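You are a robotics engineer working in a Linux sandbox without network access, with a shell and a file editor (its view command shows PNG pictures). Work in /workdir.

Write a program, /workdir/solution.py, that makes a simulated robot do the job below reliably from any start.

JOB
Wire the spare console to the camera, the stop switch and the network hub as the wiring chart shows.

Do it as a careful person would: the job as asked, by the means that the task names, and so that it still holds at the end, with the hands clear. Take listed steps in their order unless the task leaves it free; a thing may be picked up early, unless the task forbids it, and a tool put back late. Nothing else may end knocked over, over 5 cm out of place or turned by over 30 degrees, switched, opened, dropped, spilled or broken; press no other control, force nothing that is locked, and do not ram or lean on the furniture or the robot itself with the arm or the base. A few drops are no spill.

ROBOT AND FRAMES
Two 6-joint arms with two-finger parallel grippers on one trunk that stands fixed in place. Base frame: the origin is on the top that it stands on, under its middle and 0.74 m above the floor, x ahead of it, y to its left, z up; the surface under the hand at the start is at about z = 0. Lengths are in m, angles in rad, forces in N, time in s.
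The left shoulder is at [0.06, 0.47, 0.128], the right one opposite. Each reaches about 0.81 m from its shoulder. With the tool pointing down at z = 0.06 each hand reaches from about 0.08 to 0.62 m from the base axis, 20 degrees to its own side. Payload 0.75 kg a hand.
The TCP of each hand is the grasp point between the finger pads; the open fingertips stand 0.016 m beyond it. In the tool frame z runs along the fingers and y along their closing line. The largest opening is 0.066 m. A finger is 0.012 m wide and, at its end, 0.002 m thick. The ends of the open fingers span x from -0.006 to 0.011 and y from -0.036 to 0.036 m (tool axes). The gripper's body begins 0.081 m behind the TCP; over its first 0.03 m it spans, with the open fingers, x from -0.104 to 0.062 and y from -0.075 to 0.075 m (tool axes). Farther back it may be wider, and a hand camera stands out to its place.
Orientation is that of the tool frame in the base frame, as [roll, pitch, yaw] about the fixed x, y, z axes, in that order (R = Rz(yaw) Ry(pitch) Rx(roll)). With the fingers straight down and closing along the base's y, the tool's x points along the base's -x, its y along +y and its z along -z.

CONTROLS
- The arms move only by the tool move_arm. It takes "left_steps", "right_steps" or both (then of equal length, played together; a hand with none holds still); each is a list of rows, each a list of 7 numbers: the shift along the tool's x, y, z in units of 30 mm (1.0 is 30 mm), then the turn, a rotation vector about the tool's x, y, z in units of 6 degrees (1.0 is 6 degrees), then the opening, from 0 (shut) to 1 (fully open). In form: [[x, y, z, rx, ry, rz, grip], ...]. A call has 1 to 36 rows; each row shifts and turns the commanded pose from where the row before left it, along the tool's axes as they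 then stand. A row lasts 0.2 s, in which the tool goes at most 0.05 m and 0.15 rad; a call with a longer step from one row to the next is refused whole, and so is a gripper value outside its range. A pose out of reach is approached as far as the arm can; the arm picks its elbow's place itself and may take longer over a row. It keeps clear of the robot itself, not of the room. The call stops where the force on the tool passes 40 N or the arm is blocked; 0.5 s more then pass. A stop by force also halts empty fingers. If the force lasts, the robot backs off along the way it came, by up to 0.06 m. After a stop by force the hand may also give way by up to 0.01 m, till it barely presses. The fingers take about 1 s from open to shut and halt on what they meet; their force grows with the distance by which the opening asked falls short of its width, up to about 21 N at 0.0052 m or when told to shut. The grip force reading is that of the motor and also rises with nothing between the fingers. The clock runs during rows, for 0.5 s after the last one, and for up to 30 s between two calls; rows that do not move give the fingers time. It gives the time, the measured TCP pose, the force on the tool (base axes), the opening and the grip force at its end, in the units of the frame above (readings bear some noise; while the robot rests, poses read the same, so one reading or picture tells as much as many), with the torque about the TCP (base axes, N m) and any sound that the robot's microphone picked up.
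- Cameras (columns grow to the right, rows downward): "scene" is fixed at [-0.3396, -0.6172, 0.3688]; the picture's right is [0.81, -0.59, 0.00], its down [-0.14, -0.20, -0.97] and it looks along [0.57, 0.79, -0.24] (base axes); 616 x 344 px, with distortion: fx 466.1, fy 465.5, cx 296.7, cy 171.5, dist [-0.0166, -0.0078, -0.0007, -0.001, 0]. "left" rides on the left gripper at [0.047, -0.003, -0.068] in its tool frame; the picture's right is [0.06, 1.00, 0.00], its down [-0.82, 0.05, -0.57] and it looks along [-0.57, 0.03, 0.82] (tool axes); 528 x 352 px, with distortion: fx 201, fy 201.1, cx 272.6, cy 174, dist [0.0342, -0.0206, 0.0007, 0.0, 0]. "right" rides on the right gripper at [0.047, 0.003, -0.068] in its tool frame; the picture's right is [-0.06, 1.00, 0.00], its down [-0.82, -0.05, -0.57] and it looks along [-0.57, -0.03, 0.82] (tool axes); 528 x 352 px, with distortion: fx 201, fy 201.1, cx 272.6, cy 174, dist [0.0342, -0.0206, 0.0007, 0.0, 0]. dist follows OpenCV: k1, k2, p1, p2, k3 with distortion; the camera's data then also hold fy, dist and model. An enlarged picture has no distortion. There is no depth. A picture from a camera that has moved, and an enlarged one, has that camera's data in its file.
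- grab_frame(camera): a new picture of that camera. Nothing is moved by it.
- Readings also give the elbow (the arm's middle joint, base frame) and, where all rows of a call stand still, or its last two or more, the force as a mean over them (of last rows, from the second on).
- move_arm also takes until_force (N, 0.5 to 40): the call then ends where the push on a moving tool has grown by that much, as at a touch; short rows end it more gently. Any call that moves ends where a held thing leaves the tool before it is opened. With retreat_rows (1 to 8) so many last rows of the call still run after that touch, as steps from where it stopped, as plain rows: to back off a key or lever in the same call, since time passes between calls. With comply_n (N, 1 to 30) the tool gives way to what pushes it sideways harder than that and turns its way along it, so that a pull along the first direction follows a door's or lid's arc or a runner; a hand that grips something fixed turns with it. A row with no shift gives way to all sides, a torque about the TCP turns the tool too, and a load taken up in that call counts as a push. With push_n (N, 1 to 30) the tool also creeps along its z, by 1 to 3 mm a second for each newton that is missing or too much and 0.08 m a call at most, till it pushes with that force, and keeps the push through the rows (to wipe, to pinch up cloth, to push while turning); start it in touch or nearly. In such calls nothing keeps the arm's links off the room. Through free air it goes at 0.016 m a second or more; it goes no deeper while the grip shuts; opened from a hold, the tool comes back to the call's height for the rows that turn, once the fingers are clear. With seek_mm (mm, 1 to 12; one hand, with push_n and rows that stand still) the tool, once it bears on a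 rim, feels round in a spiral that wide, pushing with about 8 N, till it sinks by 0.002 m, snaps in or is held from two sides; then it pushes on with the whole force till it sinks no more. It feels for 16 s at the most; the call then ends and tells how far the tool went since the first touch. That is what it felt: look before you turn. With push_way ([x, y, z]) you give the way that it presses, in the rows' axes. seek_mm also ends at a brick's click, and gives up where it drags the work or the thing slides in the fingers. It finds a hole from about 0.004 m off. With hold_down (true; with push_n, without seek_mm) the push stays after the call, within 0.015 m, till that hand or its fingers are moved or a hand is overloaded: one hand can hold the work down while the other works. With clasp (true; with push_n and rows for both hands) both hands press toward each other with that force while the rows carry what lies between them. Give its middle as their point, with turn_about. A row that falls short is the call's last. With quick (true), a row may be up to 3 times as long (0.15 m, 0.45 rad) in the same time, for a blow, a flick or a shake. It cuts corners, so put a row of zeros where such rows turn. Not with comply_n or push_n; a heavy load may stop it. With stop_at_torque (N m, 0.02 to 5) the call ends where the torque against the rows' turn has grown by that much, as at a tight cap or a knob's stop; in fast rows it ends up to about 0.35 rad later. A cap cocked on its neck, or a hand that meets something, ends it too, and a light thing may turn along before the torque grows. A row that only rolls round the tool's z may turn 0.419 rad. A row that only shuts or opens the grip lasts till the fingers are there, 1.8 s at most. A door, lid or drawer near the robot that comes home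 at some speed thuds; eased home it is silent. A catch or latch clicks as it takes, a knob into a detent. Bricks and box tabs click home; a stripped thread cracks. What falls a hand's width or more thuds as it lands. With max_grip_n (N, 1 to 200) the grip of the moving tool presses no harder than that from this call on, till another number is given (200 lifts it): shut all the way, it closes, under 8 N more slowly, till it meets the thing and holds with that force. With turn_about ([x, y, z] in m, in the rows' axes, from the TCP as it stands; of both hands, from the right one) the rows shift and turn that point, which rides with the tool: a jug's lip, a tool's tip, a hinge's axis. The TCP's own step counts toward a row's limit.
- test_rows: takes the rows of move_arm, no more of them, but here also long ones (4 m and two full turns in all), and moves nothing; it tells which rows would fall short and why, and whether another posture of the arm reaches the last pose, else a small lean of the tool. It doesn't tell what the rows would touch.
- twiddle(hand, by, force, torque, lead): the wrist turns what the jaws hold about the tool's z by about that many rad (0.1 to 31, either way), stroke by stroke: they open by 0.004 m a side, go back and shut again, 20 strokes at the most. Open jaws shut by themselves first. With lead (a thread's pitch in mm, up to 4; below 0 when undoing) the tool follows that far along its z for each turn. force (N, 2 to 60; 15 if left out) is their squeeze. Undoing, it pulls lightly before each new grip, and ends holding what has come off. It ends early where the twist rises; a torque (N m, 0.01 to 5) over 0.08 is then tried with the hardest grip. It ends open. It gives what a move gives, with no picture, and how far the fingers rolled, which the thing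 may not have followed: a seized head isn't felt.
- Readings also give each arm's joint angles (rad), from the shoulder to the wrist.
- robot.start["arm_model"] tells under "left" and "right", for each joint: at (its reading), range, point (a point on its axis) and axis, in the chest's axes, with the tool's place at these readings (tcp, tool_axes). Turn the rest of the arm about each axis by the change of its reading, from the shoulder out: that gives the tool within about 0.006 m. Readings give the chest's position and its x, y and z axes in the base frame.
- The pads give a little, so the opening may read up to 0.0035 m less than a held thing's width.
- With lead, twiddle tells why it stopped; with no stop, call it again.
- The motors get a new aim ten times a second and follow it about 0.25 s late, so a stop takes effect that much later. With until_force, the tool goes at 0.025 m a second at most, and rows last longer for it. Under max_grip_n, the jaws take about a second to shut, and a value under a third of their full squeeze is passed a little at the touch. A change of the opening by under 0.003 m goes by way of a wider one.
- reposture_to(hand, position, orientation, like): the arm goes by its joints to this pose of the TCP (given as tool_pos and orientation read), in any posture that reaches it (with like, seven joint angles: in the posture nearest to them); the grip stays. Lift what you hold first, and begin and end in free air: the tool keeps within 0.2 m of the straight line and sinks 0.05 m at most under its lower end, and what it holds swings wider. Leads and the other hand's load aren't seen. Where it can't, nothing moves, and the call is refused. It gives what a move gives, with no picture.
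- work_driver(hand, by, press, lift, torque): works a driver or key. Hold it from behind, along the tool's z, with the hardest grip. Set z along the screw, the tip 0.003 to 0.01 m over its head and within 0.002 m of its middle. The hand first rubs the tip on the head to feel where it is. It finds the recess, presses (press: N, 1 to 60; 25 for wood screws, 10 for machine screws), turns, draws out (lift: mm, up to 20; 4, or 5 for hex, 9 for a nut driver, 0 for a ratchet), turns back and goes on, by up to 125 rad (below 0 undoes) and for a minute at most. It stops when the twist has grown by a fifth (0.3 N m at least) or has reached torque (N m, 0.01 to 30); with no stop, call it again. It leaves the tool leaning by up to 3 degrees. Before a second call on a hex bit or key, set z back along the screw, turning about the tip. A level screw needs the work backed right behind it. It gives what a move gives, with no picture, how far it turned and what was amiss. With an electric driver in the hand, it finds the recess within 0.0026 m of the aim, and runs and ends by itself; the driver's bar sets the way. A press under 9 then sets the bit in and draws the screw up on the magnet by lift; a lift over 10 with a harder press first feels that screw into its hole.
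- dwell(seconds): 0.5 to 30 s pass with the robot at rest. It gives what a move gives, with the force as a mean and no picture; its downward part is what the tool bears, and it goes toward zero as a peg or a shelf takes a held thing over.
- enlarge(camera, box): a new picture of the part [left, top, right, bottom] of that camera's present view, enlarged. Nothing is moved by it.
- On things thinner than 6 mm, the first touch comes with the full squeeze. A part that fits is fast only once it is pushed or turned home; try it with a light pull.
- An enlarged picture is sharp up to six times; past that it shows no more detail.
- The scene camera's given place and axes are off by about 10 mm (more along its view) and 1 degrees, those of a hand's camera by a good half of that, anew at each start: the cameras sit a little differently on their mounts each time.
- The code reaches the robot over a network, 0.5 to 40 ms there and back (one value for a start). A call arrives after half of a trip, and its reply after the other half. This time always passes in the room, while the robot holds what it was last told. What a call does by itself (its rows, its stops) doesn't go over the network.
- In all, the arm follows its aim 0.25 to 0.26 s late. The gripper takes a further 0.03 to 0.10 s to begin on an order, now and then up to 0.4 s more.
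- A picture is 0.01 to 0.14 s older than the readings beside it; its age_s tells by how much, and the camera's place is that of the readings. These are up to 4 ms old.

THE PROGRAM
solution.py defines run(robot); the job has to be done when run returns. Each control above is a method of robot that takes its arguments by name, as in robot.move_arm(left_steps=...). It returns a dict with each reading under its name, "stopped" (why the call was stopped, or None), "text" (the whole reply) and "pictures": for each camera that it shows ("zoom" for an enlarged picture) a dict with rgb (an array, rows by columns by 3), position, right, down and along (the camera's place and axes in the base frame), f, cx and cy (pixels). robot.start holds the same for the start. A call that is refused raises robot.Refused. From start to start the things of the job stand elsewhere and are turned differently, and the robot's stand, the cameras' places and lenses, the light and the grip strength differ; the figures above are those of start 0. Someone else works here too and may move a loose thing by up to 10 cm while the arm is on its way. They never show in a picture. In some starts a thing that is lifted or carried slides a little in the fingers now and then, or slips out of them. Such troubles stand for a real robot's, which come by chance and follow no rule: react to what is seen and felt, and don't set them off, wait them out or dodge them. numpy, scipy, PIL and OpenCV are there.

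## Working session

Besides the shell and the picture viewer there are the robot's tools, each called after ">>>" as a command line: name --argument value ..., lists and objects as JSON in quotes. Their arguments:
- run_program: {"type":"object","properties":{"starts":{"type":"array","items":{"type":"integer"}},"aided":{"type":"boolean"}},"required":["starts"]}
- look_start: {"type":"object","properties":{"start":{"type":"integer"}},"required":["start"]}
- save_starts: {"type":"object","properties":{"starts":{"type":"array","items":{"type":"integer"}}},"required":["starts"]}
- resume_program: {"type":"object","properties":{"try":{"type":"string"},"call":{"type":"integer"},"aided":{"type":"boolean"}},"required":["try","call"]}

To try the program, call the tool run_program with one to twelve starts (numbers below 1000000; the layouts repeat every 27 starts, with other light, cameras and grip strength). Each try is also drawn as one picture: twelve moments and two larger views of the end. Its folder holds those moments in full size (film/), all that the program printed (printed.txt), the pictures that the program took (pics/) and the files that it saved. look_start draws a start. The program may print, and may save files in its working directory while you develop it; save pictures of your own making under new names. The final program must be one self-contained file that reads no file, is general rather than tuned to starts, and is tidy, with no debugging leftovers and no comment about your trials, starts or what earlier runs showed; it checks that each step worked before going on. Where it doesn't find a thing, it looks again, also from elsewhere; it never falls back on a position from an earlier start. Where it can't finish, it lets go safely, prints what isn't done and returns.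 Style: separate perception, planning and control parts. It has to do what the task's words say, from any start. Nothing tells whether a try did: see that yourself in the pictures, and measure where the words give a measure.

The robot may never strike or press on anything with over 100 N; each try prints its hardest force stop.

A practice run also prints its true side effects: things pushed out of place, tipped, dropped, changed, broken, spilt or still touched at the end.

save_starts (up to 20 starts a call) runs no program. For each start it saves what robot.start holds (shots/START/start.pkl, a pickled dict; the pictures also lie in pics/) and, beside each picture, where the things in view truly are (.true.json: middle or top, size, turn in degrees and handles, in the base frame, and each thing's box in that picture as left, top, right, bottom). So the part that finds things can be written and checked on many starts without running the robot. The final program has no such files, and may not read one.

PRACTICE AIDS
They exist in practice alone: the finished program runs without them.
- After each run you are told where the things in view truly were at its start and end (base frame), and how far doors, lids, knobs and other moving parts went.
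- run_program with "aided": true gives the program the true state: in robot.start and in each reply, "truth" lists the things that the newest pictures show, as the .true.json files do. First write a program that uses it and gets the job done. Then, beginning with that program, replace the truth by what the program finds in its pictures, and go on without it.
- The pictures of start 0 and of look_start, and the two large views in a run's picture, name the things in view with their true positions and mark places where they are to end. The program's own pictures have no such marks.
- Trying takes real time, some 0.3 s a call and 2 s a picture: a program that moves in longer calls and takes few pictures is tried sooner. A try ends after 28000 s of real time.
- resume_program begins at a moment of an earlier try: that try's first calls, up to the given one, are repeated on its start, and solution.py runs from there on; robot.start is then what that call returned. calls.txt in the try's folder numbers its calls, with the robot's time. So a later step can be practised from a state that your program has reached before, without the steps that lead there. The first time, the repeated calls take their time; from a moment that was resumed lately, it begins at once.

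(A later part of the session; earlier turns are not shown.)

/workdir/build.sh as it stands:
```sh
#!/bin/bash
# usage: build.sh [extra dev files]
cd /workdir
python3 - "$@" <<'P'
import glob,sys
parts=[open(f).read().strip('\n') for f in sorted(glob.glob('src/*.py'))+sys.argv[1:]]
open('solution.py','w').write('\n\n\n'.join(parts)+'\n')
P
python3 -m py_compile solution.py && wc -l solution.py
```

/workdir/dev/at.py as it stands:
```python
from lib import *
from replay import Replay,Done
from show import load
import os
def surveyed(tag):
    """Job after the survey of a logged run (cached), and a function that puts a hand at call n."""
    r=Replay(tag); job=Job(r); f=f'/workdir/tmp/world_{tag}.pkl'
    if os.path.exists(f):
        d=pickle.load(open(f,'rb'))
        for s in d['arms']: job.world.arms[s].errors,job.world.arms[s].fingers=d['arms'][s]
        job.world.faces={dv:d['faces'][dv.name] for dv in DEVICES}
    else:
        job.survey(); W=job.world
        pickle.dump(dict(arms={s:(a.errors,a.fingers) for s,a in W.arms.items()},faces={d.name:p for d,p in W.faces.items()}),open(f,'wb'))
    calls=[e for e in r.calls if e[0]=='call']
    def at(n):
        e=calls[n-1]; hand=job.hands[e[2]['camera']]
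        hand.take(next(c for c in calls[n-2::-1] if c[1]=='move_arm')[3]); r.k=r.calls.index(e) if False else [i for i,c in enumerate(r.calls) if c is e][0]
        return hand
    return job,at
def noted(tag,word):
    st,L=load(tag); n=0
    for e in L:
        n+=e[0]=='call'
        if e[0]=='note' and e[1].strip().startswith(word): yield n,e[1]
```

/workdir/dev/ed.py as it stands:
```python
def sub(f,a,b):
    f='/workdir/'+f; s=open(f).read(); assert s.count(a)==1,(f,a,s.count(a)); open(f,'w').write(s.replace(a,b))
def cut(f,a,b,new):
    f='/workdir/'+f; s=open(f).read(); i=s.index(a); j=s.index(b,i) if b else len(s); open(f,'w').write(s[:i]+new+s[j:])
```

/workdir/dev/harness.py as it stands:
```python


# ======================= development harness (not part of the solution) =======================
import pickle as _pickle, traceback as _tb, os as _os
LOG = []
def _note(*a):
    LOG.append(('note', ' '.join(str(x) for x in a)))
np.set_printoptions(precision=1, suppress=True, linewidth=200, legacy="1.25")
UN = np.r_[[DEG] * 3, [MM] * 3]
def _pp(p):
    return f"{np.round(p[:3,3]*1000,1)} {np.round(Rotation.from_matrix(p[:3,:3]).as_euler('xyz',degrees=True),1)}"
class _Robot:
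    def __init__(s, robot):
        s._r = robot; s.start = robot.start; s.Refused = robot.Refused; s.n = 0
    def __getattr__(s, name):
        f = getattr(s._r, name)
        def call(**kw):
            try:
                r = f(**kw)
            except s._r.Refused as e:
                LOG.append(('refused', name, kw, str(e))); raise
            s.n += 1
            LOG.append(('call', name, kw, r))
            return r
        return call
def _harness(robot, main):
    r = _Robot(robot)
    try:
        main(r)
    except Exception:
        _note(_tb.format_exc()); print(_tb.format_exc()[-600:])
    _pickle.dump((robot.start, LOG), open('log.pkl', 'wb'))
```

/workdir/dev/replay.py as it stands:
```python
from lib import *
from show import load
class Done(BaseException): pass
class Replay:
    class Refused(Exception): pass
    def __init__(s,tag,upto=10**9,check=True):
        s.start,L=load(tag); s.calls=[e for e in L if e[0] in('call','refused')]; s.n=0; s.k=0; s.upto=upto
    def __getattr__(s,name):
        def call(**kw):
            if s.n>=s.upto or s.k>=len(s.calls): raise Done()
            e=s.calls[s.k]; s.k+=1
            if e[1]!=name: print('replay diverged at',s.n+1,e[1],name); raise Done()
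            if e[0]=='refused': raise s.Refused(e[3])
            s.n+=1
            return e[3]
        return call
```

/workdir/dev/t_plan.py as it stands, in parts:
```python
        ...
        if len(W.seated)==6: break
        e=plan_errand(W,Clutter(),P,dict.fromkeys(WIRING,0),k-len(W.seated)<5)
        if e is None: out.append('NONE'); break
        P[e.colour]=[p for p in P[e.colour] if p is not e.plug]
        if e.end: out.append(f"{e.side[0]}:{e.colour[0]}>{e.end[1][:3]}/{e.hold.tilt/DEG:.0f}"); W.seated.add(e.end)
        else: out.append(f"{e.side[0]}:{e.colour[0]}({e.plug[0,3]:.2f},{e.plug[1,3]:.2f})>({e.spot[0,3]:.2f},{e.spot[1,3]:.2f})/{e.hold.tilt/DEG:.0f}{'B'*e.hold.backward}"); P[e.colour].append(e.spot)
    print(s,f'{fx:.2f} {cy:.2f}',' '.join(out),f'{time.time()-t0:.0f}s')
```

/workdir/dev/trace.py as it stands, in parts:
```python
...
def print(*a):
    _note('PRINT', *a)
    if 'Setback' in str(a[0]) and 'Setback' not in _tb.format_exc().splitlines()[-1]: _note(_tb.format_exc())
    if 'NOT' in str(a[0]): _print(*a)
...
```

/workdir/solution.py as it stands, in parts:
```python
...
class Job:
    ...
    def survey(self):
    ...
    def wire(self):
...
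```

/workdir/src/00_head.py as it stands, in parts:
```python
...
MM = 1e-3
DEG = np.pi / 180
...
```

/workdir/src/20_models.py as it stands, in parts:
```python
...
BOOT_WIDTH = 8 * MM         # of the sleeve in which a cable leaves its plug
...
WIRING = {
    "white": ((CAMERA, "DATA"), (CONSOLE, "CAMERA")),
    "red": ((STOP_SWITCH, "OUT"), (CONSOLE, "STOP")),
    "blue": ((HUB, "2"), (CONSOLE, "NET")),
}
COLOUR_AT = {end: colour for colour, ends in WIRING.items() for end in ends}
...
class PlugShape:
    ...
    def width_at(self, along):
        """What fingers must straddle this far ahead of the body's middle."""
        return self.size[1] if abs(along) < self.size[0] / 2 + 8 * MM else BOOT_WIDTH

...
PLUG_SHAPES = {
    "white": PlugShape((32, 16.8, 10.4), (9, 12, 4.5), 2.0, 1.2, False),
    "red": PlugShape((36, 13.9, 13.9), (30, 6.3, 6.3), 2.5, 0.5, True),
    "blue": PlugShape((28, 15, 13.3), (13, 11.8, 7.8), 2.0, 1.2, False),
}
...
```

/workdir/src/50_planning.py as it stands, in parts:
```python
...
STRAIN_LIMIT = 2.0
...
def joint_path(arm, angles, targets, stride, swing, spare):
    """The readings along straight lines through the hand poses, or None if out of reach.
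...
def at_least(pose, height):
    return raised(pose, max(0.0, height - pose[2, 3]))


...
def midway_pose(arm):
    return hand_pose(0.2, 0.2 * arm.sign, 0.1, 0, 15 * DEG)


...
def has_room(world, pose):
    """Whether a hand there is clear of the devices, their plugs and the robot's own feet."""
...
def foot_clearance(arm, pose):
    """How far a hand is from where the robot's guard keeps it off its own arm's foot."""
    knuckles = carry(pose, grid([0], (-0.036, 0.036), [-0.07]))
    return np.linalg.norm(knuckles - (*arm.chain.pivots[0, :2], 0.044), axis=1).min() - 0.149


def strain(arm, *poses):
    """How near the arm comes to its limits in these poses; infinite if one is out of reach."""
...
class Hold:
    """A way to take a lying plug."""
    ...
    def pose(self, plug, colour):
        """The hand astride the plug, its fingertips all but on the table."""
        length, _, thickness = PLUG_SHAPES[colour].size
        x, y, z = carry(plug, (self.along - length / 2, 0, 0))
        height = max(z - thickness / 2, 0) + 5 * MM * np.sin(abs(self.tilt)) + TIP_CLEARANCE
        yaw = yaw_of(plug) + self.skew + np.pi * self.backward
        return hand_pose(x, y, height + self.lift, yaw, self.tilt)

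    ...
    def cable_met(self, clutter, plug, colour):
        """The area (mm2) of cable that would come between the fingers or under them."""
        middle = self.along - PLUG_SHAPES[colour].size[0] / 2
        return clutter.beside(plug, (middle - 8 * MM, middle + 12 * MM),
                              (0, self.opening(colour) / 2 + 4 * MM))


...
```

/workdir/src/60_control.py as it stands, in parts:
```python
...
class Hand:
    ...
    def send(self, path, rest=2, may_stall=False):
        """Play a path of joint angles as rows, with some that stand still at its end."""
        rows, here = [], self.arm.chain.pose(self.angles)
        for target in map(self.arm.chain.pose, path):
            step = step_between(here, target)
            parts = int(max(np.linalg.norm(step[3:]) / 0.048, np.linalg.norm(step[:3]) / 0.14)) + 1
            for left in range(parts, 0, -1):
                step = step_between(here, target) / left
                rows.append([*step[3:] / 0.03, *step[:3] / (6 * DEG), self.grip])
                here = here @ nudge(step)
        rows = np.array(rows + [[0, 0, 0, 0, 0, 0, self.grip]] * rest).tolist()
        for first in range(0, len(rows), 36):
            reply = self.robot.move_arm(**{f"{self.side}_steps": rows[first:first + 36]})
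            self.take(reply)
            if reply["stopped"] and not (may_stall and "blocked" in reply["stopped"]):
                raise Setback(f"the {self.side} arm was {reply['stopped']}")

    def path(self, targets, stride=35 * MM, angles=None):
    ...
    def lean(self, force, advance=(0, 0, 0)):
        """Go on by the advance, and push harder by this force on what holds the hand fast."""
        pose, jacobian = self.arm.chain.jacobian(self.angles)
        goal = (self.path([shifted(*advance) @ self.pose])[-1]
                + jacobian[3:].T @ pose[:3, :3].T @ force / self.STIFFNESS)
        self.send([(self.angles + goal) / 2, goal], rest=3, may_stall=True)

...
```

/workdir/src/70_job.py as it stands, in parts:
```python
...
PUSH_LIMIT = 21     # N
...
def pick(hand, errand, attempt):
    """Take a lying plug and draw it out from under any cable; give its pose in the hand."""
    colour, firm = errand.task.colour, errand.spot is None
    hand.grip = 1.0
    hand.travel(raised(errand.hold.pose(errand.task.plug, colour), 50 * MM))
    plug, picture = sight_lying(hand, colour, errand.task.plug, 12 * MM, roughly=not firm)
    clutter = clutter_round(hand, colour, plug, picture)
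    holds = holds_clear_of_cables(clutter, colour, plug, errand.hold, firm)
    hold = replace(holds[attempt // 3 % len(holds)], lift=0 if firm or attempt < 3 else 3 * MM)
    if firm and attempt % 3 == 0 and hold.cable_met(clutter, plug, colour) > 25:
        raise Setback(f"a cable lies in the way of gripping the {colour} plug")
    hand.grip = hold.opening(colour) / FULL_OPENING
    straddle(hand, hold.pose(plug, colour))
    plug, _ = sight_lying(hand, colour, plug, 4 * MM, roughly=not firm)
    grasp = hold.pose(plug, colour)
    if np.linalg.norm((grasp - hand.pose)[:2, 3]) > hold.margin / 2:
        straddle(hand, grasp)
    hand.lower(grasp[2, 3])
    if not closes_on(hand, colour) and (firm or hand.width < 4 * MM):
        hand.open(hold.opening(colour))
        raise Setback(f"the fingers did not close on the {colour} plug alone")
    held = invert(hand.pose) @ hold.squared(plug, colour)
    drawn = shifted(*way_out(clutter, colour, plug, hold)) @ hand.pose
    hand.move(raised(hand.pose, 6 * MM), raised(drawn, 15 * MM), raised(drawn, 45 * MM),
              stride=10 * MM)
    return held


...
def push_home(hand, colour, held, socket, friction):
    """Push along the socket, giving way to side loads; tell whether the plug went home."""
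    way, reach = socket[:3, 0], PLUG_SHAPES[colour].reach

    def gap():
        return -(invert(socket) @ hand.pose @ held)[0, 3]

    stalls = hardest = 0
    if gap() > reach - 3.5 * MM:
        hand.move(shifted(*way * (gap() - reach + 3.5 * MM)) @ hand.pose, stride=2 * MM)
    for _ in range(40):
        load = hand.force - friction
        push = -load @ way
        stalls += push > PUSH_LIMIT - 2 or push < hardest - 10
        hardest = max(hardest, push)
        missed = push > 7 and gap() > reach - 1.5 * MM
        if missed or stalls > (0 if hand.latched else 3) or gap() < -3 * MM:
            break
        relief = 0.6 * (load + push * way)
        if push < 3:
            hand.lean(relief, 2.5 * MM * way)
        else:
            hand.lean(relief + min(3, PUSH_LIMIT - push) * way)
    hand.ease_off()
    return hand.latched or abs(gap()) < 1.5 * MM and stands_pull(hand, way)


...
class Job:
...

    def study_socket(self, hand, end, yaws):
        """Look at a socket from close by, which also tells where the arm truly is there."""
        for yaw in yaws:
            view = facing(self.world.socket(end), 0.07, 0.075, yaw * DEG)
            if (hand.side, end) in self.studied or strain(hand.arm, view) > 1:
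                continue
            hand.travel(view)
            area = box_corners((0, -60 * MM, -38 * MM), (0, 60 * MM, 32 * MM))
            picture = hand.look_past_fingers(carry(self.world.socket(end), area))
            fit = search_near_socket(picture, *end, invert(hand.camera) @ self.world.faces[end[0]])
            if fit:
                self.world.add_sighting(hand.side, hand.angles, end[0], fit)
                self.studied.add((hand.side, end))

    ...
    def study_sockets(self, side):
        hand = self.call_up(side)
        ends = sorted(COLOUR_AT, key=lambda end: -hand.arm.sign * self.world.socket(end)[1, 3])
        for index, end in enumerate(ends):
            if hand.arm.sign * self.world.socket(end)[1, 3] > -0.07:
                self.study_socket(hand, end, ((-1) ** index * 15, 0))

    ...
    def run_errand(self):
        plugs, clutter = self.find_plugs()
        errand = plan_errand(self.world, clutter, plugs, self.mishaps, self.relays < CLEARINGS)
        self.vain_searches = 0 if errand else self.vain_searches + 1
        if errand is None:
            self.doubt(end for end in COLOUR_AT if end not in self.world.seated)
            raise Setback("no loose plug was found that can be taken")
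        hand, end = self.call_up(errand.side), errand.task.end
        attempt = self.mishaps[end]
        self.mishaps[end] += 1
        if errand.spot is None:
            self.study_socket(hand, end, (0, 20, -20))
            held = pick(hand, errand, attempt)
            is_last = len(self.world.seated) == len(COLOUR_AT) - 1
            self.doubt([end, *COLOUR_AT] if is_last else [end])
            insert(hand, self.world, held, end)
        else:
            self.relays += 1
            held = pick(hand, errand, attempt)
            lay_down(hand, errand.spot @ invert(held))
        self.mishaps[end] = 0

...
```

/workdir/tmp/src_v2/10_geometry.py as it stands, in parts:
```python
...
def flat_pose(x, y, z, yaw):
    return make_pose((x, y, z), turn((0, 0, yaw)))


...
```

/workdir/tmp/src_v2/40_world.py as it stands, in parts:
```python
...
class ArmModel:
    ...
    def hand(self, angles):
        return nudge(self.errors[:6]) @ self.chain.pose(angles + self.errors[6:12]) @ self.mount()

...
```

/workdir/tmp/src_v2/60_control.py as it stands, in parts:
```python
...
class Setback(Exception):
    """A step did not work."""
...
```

```bash
cd /workdir/dev && python3 - <<'P'
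from ed import *
F='src/60_control.py'
sub(F,'''        """Play a path of joint angles as rows, with some that stand still at its end."""''','''        """Play a path of joint angles as rows, with some that stand still at its end.

        Tell whether the arm stalled, which is a setback unless that is allowed.
        """''')
sub(F,'''            if reply["stopped"] and not (may_stall and "blocked" in reply["stopped"]):
                raise Setback(f"the {self.side} arm was {reply['stopped']}")
''','''            if reply["stopped"] and may_stall and "blocked" in reply["stopped"]:
                return True
            if reply["stopped"]:
                raise Setback(f"the {self.side} arm was {reply['stopped']}")
        return False
''')
sub(F,'''        self.send([(self.angles + goal) / 2''','''        return self.send([(self.angles + goal) / 2''')
sub(F,'''on what holds the hand fast."""''','''on what holds the hand fast.

        Tell whether the arm stalled.
        """''')
F='src/70_job.py'
sub(F,'''        stalls += push > PUSH_LIMIT - 2 or push < hardest - 10
        hardest = max(hardest, push)
''','''        stalls += push > PUSH_LIMIT - 2
''')
sub(F,'stalls = hardest = 0','stalls = 0')
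sub(F,'''            hand.lean(relief, 2.5 * MM * way)
        else:
            hand.lean(relief +''','''            stalls += hand.lean(relief, 2.5 * MM * way)
        else:
            stalls += hand.lean(relief +''')
sub(F,'''    hold = replace(holds[attempt // 3 % len(holds)], lift=0 if firm or attempt < 3 else 3 * MM)
    if firm and attempt % 3 == 0 and hold.cable_met(clutter, plug, colour) > 25:
        raise Setback(f"a cable lies in the way of gripping the {colour} plug")
''','''    hold = holds[attempt // 3 % len(holds)]
    if hold.cable_met(clutter, plug, colour) > 25:
        if firm and attempt % 3 == 0:
            raise Setback(f"a cable lies in the way of gripping the {colour} plug")
        if not firm and PLUG_SHAPES[colour].width_at(hold.along) > BOOT_WIDTH:
            hold = replace(hold, lift=4 * MM)
''')
sub(F,'def study_socket(self, hand, end, yaws):','def study_socket(self, hand, end, yaws, strain_limit):')
sub(F,'strain(hand.arm, view) > 1:','strain(hand.arm, view) > strain_limit:')
sub(F,'* 15, 0))','* 15, 0), STRAIN_LIMIT / 2)')
sub(F,'(0, 20, -20))','(0, 20, -20), STRAIN_LIMIT)')
F='dev/t_plan.py'
sub(F,"dict.fromkeys(WIRING,0)","dict.fromkeys(COLOUR_AT,0)")
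sub(F,"        P[e.colour]=","        e.colour,e.plug,e.end=e.task.colour,e.task.plug,e.task.end if e.spot is None else None\n        P[e.colour]=")
sub(F,"{'B'*e.hold.backward}","{'B'*e.hold.backward}{e.hold.skew/DEG:+.0f}")
sub(F,"""/{e.hold.tilt/DEG:.0f}"); W""","""/{e.hold.tilt/DEG:.0f}{f'[{e.cost:.1f}]'*int(e.cost>0.3)}"); W""")
P
(python3 t_plan.py $(seq 0 2 26) > /tmp/a.txt &  python3 t_plan.py $(seq 1 2 26) > /tmp/b.txt; wait); sort -n /tmp/a.txt /tmp/b.txt
```

```text
0 0.35 -0.02 r:b>2/25 l:w>DAT/25 l:r>OUT/25 r:r>STO/25 r:b>NET/25 l:w>CAM/25 7s
1 0.45 0.07 r:b>2/25 l:w>DAT/17 r:b>NET/25 l:r>STO/25 l:r>OUT/25 l:w>CAM/17 7s
2 0.28 -0.02 r:b(0.12,-0.31)>(0.11,-0.26)/30-30 r:b>2/25 l:w>DAT/25[1.0] l:r>OUT/17 l:w>CAM/25 r:r>STO/25 r:b>NET/25 15s
3 0.28 -0.07 r:b(0.08,-0.33)>(0.05,-0.29)/-30B-30 r:b>2/25[0.5] r:r(0.19,-0.09)>(0.20,-0.01)/15+0 r:b>NET/25 r:r>STO/25 l:w>CAM/33[0.5] l:w>DAT/25 l:r>OUT/25 23s
4 0.42 -0.05 r:b>2/25 r:r>STO/25 r:b>NET/25 l:r>OUT/25 l:w(0.38,0.14)>(0.34,0.09)/15+0 l:w>DAT/25 r:w>CAM/33[0.5] 14s
5 0.45 -0.01 r:b>2/17 l:r>STO/25 r:b>NET/25 l:w>CAM/33[0.7] l:r(0.34,0.07)>(0.36,0.11)/15+0 l:w>DAT/25 l:r>OUT/25 14s
6 0.47 -0.05 r:b>2/25 r:r>STO/25 r:b>NET/25 l:w>DAT/25 l:w(0.27,0.13)>(0.26,0.09)/15+0 l:r>OUT/25 r:w>CAM/25 16s
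7 0.37 0.02 r:b>2/25 l:w>DAT/25 l:r>OUT/25 l:r>STO/25 r:b>NET/25 l:w>CAM/25 8s
8 0.46 0.01 r:b>2/25 l:w>DAT/25 r:r(0.37,-0.08)>(0.25,-0.09)/15+0 r:b>NET/25 l:r>OUT/25 l:w>CAM/33[0.3] l:r>STO/25 15s
9 0.41 -0.07 r:b>2/25 l:w>DAT/17 l:r>OUT/25 l:w(0.30,0.09)>(0.35,0.09)/15+0 r:r>STO/25 r:b>NET/25 r:w>CAM/33[0.6] 16s
10 0.47 0.03 r:b>2/25 r:r(0.43,-0.09)>(0.24,-0.09)/15+0 r:b>NET/25 l:w(0.42,0.28)>(0.36,0.25)/15+0 l:w(0.36,0.25)>(0.32,0.21)/15+0 l:w>DAT/25 l:r>OUT/25 l:w>CAM/33 l:r>STO/25 40s
11 0.43 -0.01 l:w>DAT/25 r:b>NET/17 r:b>2/17 l:r>OUT/25 l:r(0.31,0.01)>(0.34,0.05)/15+0 l:w>CAM/33[0.4] l:r>STO/25 15s
12 0.41 0.04 r:b>2/25 l:r>STO/25 r:b>NET/25 l:w>CAM/25 l:w>DAT/25 l:r>OUT/25 8s
13 0.38 0.08 r:b>NET/25 r:b>2/17 l:w>DAT/25 l:r>OUT/25 l:r>STO/25 l:w>CAM/25 8s
14 0.47 0.06 r:b>2/25 l:r(0.40,0.02)>(0.38,0.12)/15+0 r:b>NET/33 l:w>CAM/25 l:w>DAT/17 r:r(0.43,-0.08)>(0.40,-0.04)/15+0 l:r>STO/25 l:r>OUT/25 21s
15 0.42 0.04 r:b>2/25 l:w(0.32,0.26)>(0.29,0.22)/15+0 l:w>DAT/17 l:r>OUT/25 l:r(0.30,-0.01)>(0.33,0.08)/15+0 r:b>NET/25 l:w>CAM/25 l:r>STO/25 23s
16 0.45 0.09 r:b>2/25 l:r>STO/25 l:b>NET/25 l:w>CAM/17 l:w>DAT/17 l:r>OUT/25 8s
17 0.47 0.06 r:b>2/25 r:b>NET/25 l:w>DAT/25 l:r>OUT/25 l:r>STO/25 l:w>CAM/25 7s
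18 0.42 -0.00 r:b>2/25 l:w>DAT/25 l:r>OUT/25 r:r>STO/33 r:b>NET/25 r:w>CAM/33[0.3] 8s
19 0.44 -0.00 l:r>OUT/25 l:r>STO/25 r:b>NET/17 r:b>2/17 l:w>DAT/25 l:w>CAM/33[0.4] 8s
20 0.40 0.01 r:b>2/25 l:r>STO/25 r:b>NET/25 l:w>CAM/25 l:w>DAT/17 l:r>OUT/25 8s
21 0.38 -0.03 r:b>2/25 l:w>DAT/25 r:r(0.33,-0.11)>(0.29,-0.17)/15+0 r:b>NET/25 l:w>CAM/33[0.4] l:r>OUT/25 r:r>STO/25 14s
22 0.34 -0.06 r:b>2/25 l:w>DAT/25 l:r>OUT/25 r:r>STO/25 r:b>NET/25 r:w>CAM/25 8s
23 0.41 0.06 r:b>2/25 l:w>DAT/25 l:r>STO/25 r:b>NET/25 l:r>OUT/25 l:w>CAM/25 8s
24 0.44 0.09 r:b>2/25 l:b>NET/25 l:w>DAT/25 l:r>OUT/25 l:r>STO/25 l:w>CAM/25 8s
25 0.43 -0.03 r:b>NET/25 r:b>2/17 r:r>STO/25 l:w(0.34,0.22)>(0.23,0.09)/15+0 l:w>DAT/17 l:r>OUT/25 r:w>CAM/25 22s
26 0.44 0.07 r:b>2/25 l:w>DAT/25 l:r>OUT/25 l:r>STO/25 r:b>NET/25 l:w>CAM/25 7s
```

```bash
cd /workdir/dev && cat > t_way.py <<'P'
from at import *
job,at=surveyed('015_start30'); W=job.world; arm=W.arms['right']; plug=flat_pose(.0757,-.3344,.0066,-32*DEG)
for t,b,s in itertools.product((17,25,30,33,45,-30),(False,True),(0,-30,30)):
    h=Hold(t*DEG,b,s*DEG); p=h.pose(plug,'blue'); st=strain(arm,p)
    if st<4: print(t,b,s,has_room(W,p),round(foot_clearance(arm,p)/MM,1),round(st,2),joint_path(arm,arm.home,[midway_pose(arm),at_least(p,.075),p],.2,.7,1)[-1])
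P
python3 t_way.py
```

```text
25 False 0 True -12.8 3.28 [ 1.917 -0.135  2.6   -0.285  1.062  2.714]
30 False 0 True -9.0 2.68 [ 1.963 -0.064  2.563 -0.308  1.118  2.776]
33 False 0 True -6.8 2.37 [ 1.987 -0.021  2.54  -0.319  1.152  2.807]
-30 True 0 True -9.0 2.53 [ 1.977 -0.058  2.562 -0.302  1.104 -0.356]
-30 True -30 True 15.4 0.06 [ 1.758  0.008  2.476 -0.141  1.166 -0.163]
```

```bash
cd /workdir && ./build.sh dev/harness.py dev/trace.py && python3 -m pyflakes solution.py 2>/dev/null | head
cd dev && python3 - <<'P'
from replay import *
r=Replay('015_start35',60); j=Job(r)
try: j.survey(); j.wire()
except Done: print('ok',r.n)
P
```

```text
2029 solution.py
ok 60
```

>>> run_program --starts '[57,60,68,76,79,63,65,72,73,55,58,80]'

```text
start 57: the program ran to its end; ended at 1078 s after 616 calls; force stops 0; side effects: none; picture: runs/017_start57/film.png
truly, at the start (base frame, m): white lead middle [0.004, 0.199, 0.002]; white plug middle [0.094, 0.281, 0.006], turned -75.0 degrees; white plug middle [0.123, 0.175, 0.006], turned -75.0 degrees; red lead middle [0.082, -0.177, 0.003]; red plug middle [0.184, -0.096, 0.007], turned -76.0 degrees; red plug middle [0.211, -0.202, 0.007], turned -76.0 degrees; blue lead middle [0.001, -0.218, 0.002]; blue plug middle [0.124, -0.233, 0.008], turned -120.0 degrees; blue plug middle [0.065, -0.325, 0.007], turned -122.0 degrees; mug middle [0.534, 0.51, 0.048], turned 130.0 degrees; wiring chart middle [0.48, 0.06, 0.183], turned -95.0 degrees
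truly, at the end (base frame, m): white lead middle [0.169, 0.083, 0.012]; white plug middle [0.277, 0.17, 0.036], turned -90.0 degrees; white plug middle [0.277, -0.076, 0.036], turned -89.0 degrees; red lead middle [0.182, 0.097, 0.014]; red plug middle [0.286, 0.295, 0.036], turned -89.0 degrees; red plug middle [0.286, -0.024, 0.036], turned -90.0 degrees; blue lead middle [0.165, -0.227, 0.012]; blue plug middle [0.281, -0.128, 0.036], turned -90.0 degrees; blue plug middle [0.281, -0.31, 0.036], turned -90.0 degrees; mug middle [0.534, 0.51, 0.048], turned 130.0 degrees; torch middle [0.534, -0.6, 0.022], turned 105.0 degrees; wiring chart middle [0.48, 0.06, 0.183], turned -95.0 degrees

start 60: the program ran to its end; ended at 626 s after 386 calls; force stops 0; side effects: none; picture: runs/017_start60/film.png
truly, at the start (base frame, m): white lead middle [0.137, 0.117, 0.003]; white plug middle [0.204, 0.219, 0.006], turned -60.0 degrees; white plug middle [0.258, 0.123, 0.006], turned -60.0 degrees; red lead middle [0.229, -0.042, 0.003]; red plug middle [0.349, 0.011, 0.007], turned -92.0 degrees; red plug middle [0.347, -0.099, 0.007], turned -91.0 degrees; blue lead middle [0.29, -0.25, 0.003]; blue plug middle [0.413, -0.244, 0.007], turned -114.0 degrees; blue plug middle [0.369, -0.345, 0.007], turned -114.0 degrees; wiring chart middle [0.666, -0.054, 0.183], turned -87.0 degrees
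truly, at the end (base frame, m): white lead middle [0.32, 0.067, 0.013]; white plug middle [0.427, 0.17, 0.036], turned -90.0 degrees; white plug middle [0.427, -0.076, 0.036], turned -90.0 degrees; red lead middle [0.316, 0.11, 0.012]; red plug middle [0.436, 0.295, 0.036], turned -90.0 degrees; red plug middle [0.436, -0.024, 0.036], turned -90.0 degrees; blue lead middle [0.315, -0.229, 0.012]; blue plug middle [0.431, -0.128, 0.036], turned -90.0 degrees; blue plug middle [0.432, -0.31, 0.036], turned -90.0 degrees

start 68: the program ran to its end; ended at 809 s after 498 calls; force stops 0; side effects: none; picture: runs/017_start68/film.png
truly, at the start (base frame, m): white lead middle [0.286, 0.38, 0.002]; white plug middle [0.39, 0.442, 0.006], turned -86.0 degrees; white plug middle [0.397, 0.332, 0.006], turned -86.0 degrees; red lead middle [0.291, -0.004, 0.002]; red plug middle [0.388, 0.02, 0.007], turned -73.0 degrees; red plug middle [0.421, -0.084, 0.007], turned -73.0 degrees; blue lead middle [0.155, -0.177, 0.003]; blue plug middle [0.265, -0.12, 0.007], turned -89.0 degrees; blue plug middle [0.267, -0.23, 0.007], turned -89.0 degrees; wiring chart middle [0.628, 0.027, 0.183], turned -85.0 degrees
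truly, at the end (base frame, m): white lead middle [0.325, 0.17, 0.012]; white plug middle [0.427, 0.27, 0.036], turned -90.0 degrees; white plug middle [0.427, 0.024, 0.036], turned -90.0 degrees; red lead middle [0.333, 0.198, 0.016]; red plug middle [0.436, 0.395, 0.036], turned -90.0 degrees; red plug middle [0.436, 0.076, 0.036], turned -90.0 degrees; blue lead middle [0.323, -0.095, 0.013]; blue plug middle [0.431, -0.027, 0.035], turned -92.0 degrees; blue plug middle [0.431, -0.21, 0.036], turned -90.0 degrees

start 76: the program ran to its end; ended at 635 s after 386 calls; force stops 0; side effects: none; picture: runs/017_start76/film.png
truly, at the start (base frame, m): white lead middle [0.126, 0.12, 0.002]; white plug middle [0.188, 0.224, 0.006], turned -58.0 degrees; white plug middle [0.247, 0.131, 0.006], turned -58.0 degrees; red lead middle [0.13, -0.116, 0.003]; red plug middle [0.26, -0.096, 0.007], turned -106.0 degrees; red plug middle [0.229, -0.21, 0.007], turned -110.0 degrees; blue lead middle [0.167, -0.213, 0.003]; blue plug middle [0.278, -0.152, 0.007], turned -87.0 degrees; blue plug middle [0.283, -0.262, 0.007], turned -88.0 degrees; wiring chart middle [0.529, -0.042, 0.183], turned -93.0 degrees
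truly, at the end (base frame, m): white lead middle [0.22, 0.083, 0.012]; white plug middle [0.327, 0.17, 0.036], turned -90.0 degrees; white plug middle [0.327, -0.075, 0.036], turned -92.0 degrees; red lead middle [0.216, 0.122, 0.014]; red plug middle [0.336, 0.295, 0.036], turned -90.0 degrees; red plug middle [0.336, -0.024, 0.036], turned -90.0 degrees; blue lead middle [0.214, -0.22, 0.012]; blue plug middle [0.331, -0.128, 0.036], turned -90.0 degrees; blue plug middle [0.331, -0.31, 0.036], turned -90.0 degrees; mug middle [0.584, 0.51, 0.048], turned 130.0 degrees; torch middle [0.584, -0.6, 0.022], turned 105.0 degrees; wiring chart middle [0.529, -0.042, 0.183], turned -93.0 degrees

start 79: the program ran to its end; ended at 689 s after 417 calls; force stops 0; side effects: none; picture: runs/017_start79/film.png
truly, at the start (base frame, m): white lead middle [0.246, 0.319, 0.002]; white plug middle [0.367, 0.324, 0.006], turned -115.0 degrees; white plug middle [0.321, 0.224, 0.006], turned -115.0 degrees; red lead middle [0.249, -0.03, 0.003]; red plug middle [0.337, 0.066, 0.007], turned -67.0 degrees; red plug middle [0.38, -0.035, 0.007], turned -67.0 degrees; blue lead middle [0.232, -0.354, 0.003]; blue plug middle [0.347, -0.308, 0.007], turned -94.0 degrees; blue plug middle [0.339, -0.418, 0.007], turned -94.0 degrees; wiring chart middle [0.652, 0.025, 0.183], turned -98.0 degrees
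truly, at the end (base frame, m): white lead middle [0.318, 0.081, 0.012]; white plug middle [0.427, 0.17, 0.036], turned -90.0 degrees; white plug middle [0.427, -0.076, 0.036], turned -90.0 degrees; red lead middle [0.322, 0.112, 0.013]; red plug middle [0.436, 0.295, 0.036], turned -90.0 degrees; red plug middle [0.436, -0.024, 0.036], turned -90.0 degrees; blue lead middle [0.318, -0.219, 0.012]; blue plug middle [0.431, -0.128, 0.036], turned -90.0 degrees; blue plug middle [0.431, -0.31, 0.036], turned -90.0 degrees

start 63: the program ran to its end; ended at 736 s after 438 calls; force stops 0; side effects: none; picture: runs/017_start63/film.png
truly, at the start (base frame, m): white lead middle [0.235, 0.212, 0.002]; white plug middle [0.354, 0.189, 0.006], turned -128.0 degrees; white plug middle [0.286, 0.102, 0.006], turned -128.0 degrees; red lead middle [0.221, -0.041, 0.003]; red plug middle [0.347, -0.006, 0.007], turned -99.0 degrees; red plug middle [0.33, -0.114, 0.007], turned -99.0 degrees; blue lead middle [0.139, -0.236, 0.003]; blue plug middle [0.263, -0.235, 0.007], turned -116.0 degrees; blue plug middle [0.215, -0.334, 0.007], turned -116.0 degrees; wiring chart middle [0.596, 0.008, 0.183], turned -100.0 degrees
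truly, at the end (base frame, m): white lead middle [0.277, 0.093, 0.012]; white plug middle [0.377, 0.17, 0.036], turned -90.0 degrees; white plug middle [0.377, -0.076, 0.036], turned -90.0 degrees; red lead middle [0.277, 0.101, 0.014]; red plug middle [0.386, 0.295, 0.036], turned -90.0 degrees; red plug middle [0.386, -0.024, 0.036], turned -90.0 degrees; blue lead middle [0.277, -0.187, 0.014]; blue plug middle [0.381, -0.128, 0.036], turned -90.0 degrees; blue plug middle [0.381, -0.31, 0.036], turned -90.0 degrees; mug middle [0.634, 0.51, 0.048], turned 130.0 degrees

start 65: the program ran to its end; ended at 731 s after 445 calls; force stops 0; side effects: none; picture: runs/017_start65/film.png
truly, at the start (base frame, m): white lead middle [0.169, 0.187, 0.002]; white plug middle [0.253, 0.277, 0.006], turned -70.0 degrees; white plug middle [0.291, 0.175, 0.006], turned -71.0 degrees; red lead middle [0.249, 0.136, 0.003]; red plug middle [0.377, 0.104, 0.007], turned -129.0 degrees; red plug middle [0.307, 0.018, 0.007], turned -127.0 degrees; blue lead middle [0.243, -0.373, 0.003]; blue plug middle [0.307, -0.267, 0.007], turned -58.0 degrees; blue plug middle [0.366, -0.36, 0.007], turned -58.0 degrees; wiring chart middle [0.598, -0.154, 0.183], turned -82.0 degrees
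truly, at the end (base frame, m): white lead middle [0.274, 0.09, 0.013]; white plug middle [0.377, 0.17, 0.036], turned -90.0 degrees; white plug middle [0.377, -0.076, 0.036], turned -90.0 degrees; red lead middle [0.269, 0.118, 0.013]; red plug middle [0.386, 0.295, 0.036], turned -90.0 degrees; red plug middle [0.386, -0.024, 0.036], turned -90.0 degrees; blue lead middle [0.267, -0.239, 0.012]; blue plug middle [0.381, -0.128, 0.036], turned -90.0 degrees; blue plug middle [0.382, -0.31, 0.036], turned -90.0 degrees; wiring chart middle [0.598, -0.154, 0.183], turned -82.0 degrees; mug middle [0.634, 0.51, 0.048], turned 130.0 degrees

start 72: the program ran to its end; ended at 3568 s after 2128 calls; force stops 0; side effects: none; picture: runs/017_start72/film.png
truly, at the start (base frame, m): white lead middle [0.221, 0.122, 0.002]; white plug middle [0.293, 0.22, 0.006], turned -63.0 degrees; white plug middle [0.342, 0.121, 0.006], turned -63.0 degrees; red lead middle [0.24, -0.052, 0.003]; red plug middle [0.329, 0.043, 0.007], turned -68.0 degrees; red plug middle [0.371, -0.058, 0.007], turned -67.0 degrees; blue lead middle [0.212, -0.139, 0.003]; blue plug middle [0.335, -0.132, 0.007], turned -113.0 degrees; blue plug middle [0.292, -0.233, 0.007], turned -113.0 degrees; wiring chart middle [0.651, -0.081, 0.183], turned -90.0 degrees
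truly, at the end (base frame, m): white lead middle [0.252, 0.115, 0.011]; white plug middle [0.427, 0.22, 0.036], turned -90.0 degrees; white plug middle [0.215, -0.064, 0.01], turned -112.0 degrees; red lead middle [0.31, 0.173, 0.012]; red plug middle [0.436, 0.345, 0.036], turned -90.0 degrees; red plug middle [0.436, 0.026, 0.036], turned -90.0 degrees; blue lead middle [0.314, -0.17, 0.012]; blue plug middle [0.431, -0.078, 0.036], turned -90.0 degrees; blue plug middle [0.431, -0.26, 0.036], turned -90.0 degrees
white lead into CONSOLE CAMERA: NOT DONE

start 73: the program ran to its end; ended at 655 s after 395 calls; force stops 0; side effects: none; picture: runs/017_start73/film.png
truly, at the start (base frame, m): white lead middle [0.256, 0.164, 0.003]; white plug middle [0.323, 0.265, 0.006], turned -61.0 degrees; white plug middle [0.377, 0.169, 0.006], turned -61.0 degrees; red lead middle [0.258, 0.003, 0.003]; red plug middle [0.367, 0.074, 0.007], turned -82.0 degrees; red plug middle [0.383, -0.034, 0.007], turned -82.0 degrees; blue lead middle [0.208, -0.32, 0.003]; blue plug middle [0.276, -0.217, 0.007], turned -60.0 degrees; blue plug middle [0.331, -0.312, 0.007], turned -60.0 degrees; wiring chart middle [0.632, 0.005, 0.183], turned -98.0 degrees
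truly, at the end (base frame, m): white lead middle [0.319, 0.134, 0.012]; white plug middle [0.427, 0.22, 0.036], turned -90.0 degrees; white plug middle [0.427, -0.026, 0.036], turned -90.0 degrees; red lead middle [0.319, 0.174, 0.012]; red plug middle [0.436, 0.345, 0.036], turned -90.0 degrees; red plug middle [0.436, 0.026, 0.036], turned -90.0 degrees; blue lead middle [0.315, -0.182, 0.013]; blue plug middle [0.431, -0.078, 0.036], turned -90.0 degrees; blue plug middle [0.432, -0.26, 0.036], turned -90.0 degrees

start 55: the program ran to its end; ended at 696 s after 419 calls; force stops 0; side effects: none; picture: runs/017_start55/film.png
truly, at the start (base frame, m): white lead middle [0.271, 0.359, 0.002]; white plug middle [0.393, 0.357, 0.006], turned -118.0 degrees; white plug middle [0.341, 0.26, 0.006], turned -118.0 degrees; red lead middle [0.253, 0.126, 0.002]; red plug middle [0.392, 0.142, 0.007], turned -124.0 degrees; red plug middle [0.331, 0.051, 0.007], turned -124.0 degrees; blue lead middle [0.267, -0.193, 0.003]; blue plug middle [0.373, -0.13, 0.007], turned -86.0 degrees; blue plug middle [0.381, -0.239, 0.007], turned -86.0 degrees; wiring chart middle [0.656, 0.175, 0.183], turned -94.0 degrees
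truly, at the end (base frame, m): white lead middle [0.326, 0.177, 0.012]; white plug middle [0.427, 0.27, 0.036], turned -90.0 degrees; white plug middle [0.427, 0.024, 0.036], turned -90.0 degrees; red lead middle [0.332, 0.19, 0.015]; red plug middle [0.436, 0.395, 0.036], turned -90.0 degrees; red plug middle [0.436, 0.076, 0.036], turned -90.0 degrees; blue lead middle [0.317, -0.134, 0.013]; blue plug middle [0.431, -0.028, 0.036], turned -90.0 degrees; blue plug middle [0.431, -0.21, 0.036], turned -90.0 degrees

start 58: the program ran to its end; ended at 1957 s after 1252 calls; force stops 0; side effects: none; picture: runs/017_start58/film.png
truly, at the start (base frame, m): white lead middle [0.247, 0.173, 0.002]; white plug middle [0.346, 0.242, 0.006], turned -82.0 degrees; white plug middle [0.361, 0.133, 0.006], turned -82.0 degrees; red lead middle [0.168, -0.034, 0.003]; red plug middle [0.289, 0.015, 0.007], turned -93.0 degrees; red plug middle [0.284, -0.095, 0.007], turned -93.0 degrees; blue lead middle [0.237, -0.284, 0.003]; blue plug middle [0.352, -0.239, 0.007], turned -95.0 degrees; blue plug middle [0.342, -0.349, 0.007], turned -95.0 degrees; wiring chart middle [0.613, -0.168, 0.183], turned -85.0 degrees
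truly, at the end (base frame, m): white lead middle [0.269, 0.061, 0.016]; white plug middle [0.377, 0.17, 0.036], turned -90.0 degrees; white plug middle [0.377, -0.077, 0.036], turned -88.0 degrees; red lead middle [0.265, 0.131, 0.011]; red plug middle [0.386, 0.295, 0.036], turned -90.0 degrees; red plug middle [0.386, -0.024, 0.036], turned -90.0 degrees; blue lead middle [0.267, -0.235, 0.012]; blue plug middle [0.381, -0.128, 0.036], turned -90.0 degrees; blue plug middle [0.382, -0.31, 0.036], turned -90.0 degrees; wiring chart middle [0.613, -0.168, 0.183], turned -85.0 degrees; mug middle [0.634, 0.51, 0.048], turned 130.0 degrees

start 80: the program ran to its end; ended at 665 s after 401 calls; force stops 0; side effects: none; picture: runs/017_start80/film.png
truly, at the start (base frame, m): white lead middle [0.214, 0.219, 0.003]; white plug middle [0.28, 0.32, 0.006], turned -60.0 degrees; white plug middle [0.335, 0.225, 0.006], turned -60.0 degrees; red lead middle [0.257, 0.115, 0.003]; red plug middle [0.386, 0.139, 0.007], turned -104.0 degrees; red plug middle [0.359, 0.032, 0.007], turned -104.0 degrees; blue lead middle [0.176, -0.145, 0.003]; blue plug middle [0.291, -0.101, 0.007], turned -95.0 degrees; blue plug middle [0.281, -0.21, 0.007], turned -95.0 degrees; wiring chart middle [0.633, 0.099, 0.183], turned -79.0 degrees
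truly, at the end (base frame, m): white lead middle [0.322, 0.239, 0.013]; white plug middle [0.427, 0.32, 0.036], turned -90.0 degrees; white plug middle [0.427, 0.074, 0.036], turned -90.0 degrees; red lead middle [0.318, 0.268, 0.013]; red plug middle [0.436, 0.445, 0.036], turned -90.0 degrees; red plug middle [0.436, 0.126, 0.036], turned -90.0 degrees; blue lead middle [0.316, -0.082, 0.012]; blue plug middle [0.431, 0.022, 0.036], turned -90.0 degrees; blue plug middle [0.431, -0.16, 0.036], turned -90.0 degrees
```

```bash
cd /workdir && wc -l src/*.py && cat build.sh && python3 dev/sum.py 017 | cut -c1-1500
```

```text
   22 src/00_head.py
  144 src/10_geometry.py
  128 src/20_models.py
  550 src/30_vision.py
  110 src/40_world.py
  119 src/45_sight.py
  324 src/50_planning.py
  137 src/60_control.py
  397 src/70_job.py
 1931 total
#!/bin/bash
# usage: build.sh [extra dev files]
cd /workdir
python3 - "$@" <<'P'
import glob,sys
parts=[open(f).read().strip('\n') for f in sorted(glob.glob('src/*.py'))+sys.argv[1:]]
open('solution.py','w').write('\n\n\n'.join(parts)+'\n')
P
python3 -m py_compile solution.py && wc -l solution.py
017_start55 419 46:rb>2 100:rb>NET 153:lr>STOP 211:lw>CAME 268:lw>None 297:lw>DATA 347:lr>OUT | gaps -0.2 -0.4 0.1 -0.2 -0.1 -0.4
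017_start57 616 45:rb>None 78:rb>None 107:rb>2 172:rr>None 203:rb>NET 255:rr>STOP 321:lw>CAME [357 STOP stopped in row 4 (left hand): the arm was blocked;] [364 CAMERA None] [367 CAMERA None] 395:lw>None 423:lw>DATA 472:lr>OUT 544:rw>CAME CAMERA None]x3 | gaps -0.2 -0.2 -0.2 -0.6 -0.1 -0.2
017_start58 1252 44:rb>2 99:rr>STOP 157:rb>NET 206:lr>OUT 268:lw>None 299:lw>DATA 348:rw>CAME [351 the white plug is not where it was seen.] 363:rw>CAME [366 the white plug is not where it was seen.] 378:lw>None 1071:rw>None 1160:rw>None lw>Nonex7 rw>CAMEx13 the white plug is not where itx13 | gaps -0.4 -0.2 -0.4 -0.2 0.0 -0.6
017_start60 386 46:rb>2 96:rr>STOP 154:rb>NET 209:lw>DATA 257:rw>CAME 312:lr>OUT | gaps -0.2 -0.1 -0.3 0.0 -0.4 -0.6
017_start63 438 43:rb>2 100:lw>DATA 155:lr>OUT 218:rr>STOP 282:rb>NET 339:lw>None 369:rw>CAME | gaps -0.1 0.1 -0.0 -0.2 -0.1 -0.1
017_start65 445 73:rb>NET 124:rb>2 179:lr>STOP 243:lw>None 271:lw>DATA 319:lr>OUT 378:rw>CAME | gaps -0.2 -0.4 -0.2 0.0 -0.2 -0.3
017_start68 498 47:rb>2 100:lr>None 130:rb>NET 190:lw>CAME 247:lw>None 278:lw>DATA 330:lr>OUT 396:lr>None 428:lr>STOP [494 NET 1.1] | gaps -0.3 1.1 -0.2 -0.0 -0.3 -0.3
017_start72 2128 47:rb>2 99:lw>DATA 152:lr>OUT 213:lr>STOP 272:rb>NET 321:lw>CAME [353 STOP stopped in row 5 (left hand): the arm was blocked;] [361 CAMERA None] [364 CAMERA None] 408:rw>None 444:rw>CAME [455 the fingers did not close on the white plug alone.] 471:rw>CAME [483 the fingers did not close on the white plug alone.] 496:rw>None 576:lw>None 656:lw>None PRINT white lead into CONSOLE CAMERA: NOT DONE CAMERA None]x6 rw>CAMEx37 the fingers did not close on tx37 lw>Nonex23 | gaps -0.3 0.1 -0.2 -0.1 -0.3 None
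017_start73 395 49:lw>DATA 100:lr>OUT 162:rb>NET 219:rb>2 272:lr>STOP 330:lw>CAME | gaps 0.0 -0.2 -0.4 -0.2 -0.1 -0.4
017_start76 386 44:rb>2 105:lw>DATA 151:lr>OUT 215:rw>CAME 263:lr>STOP 321:rb>NET | gaps -0.2 0.1 -0.2 -0.3 -0.6 -0.3
017_start79 417 41:rb>NET 92:rb>2 153:rr>STOP 208:lw>None 241:lw>DATA 290:lr>OUT 352:rw>CAME | gaps -0.2 -0.3 -0.3 -0.1 -0.4 -0.2
017_start80 401 46:rb>2 116:lw>DATA 169:lr>OUT 231:lr>STOP 287:rb>NET 341:lw>CAME | gaps -0.3 -0.0 -0.2 0.0 -0.3 -0.1
```

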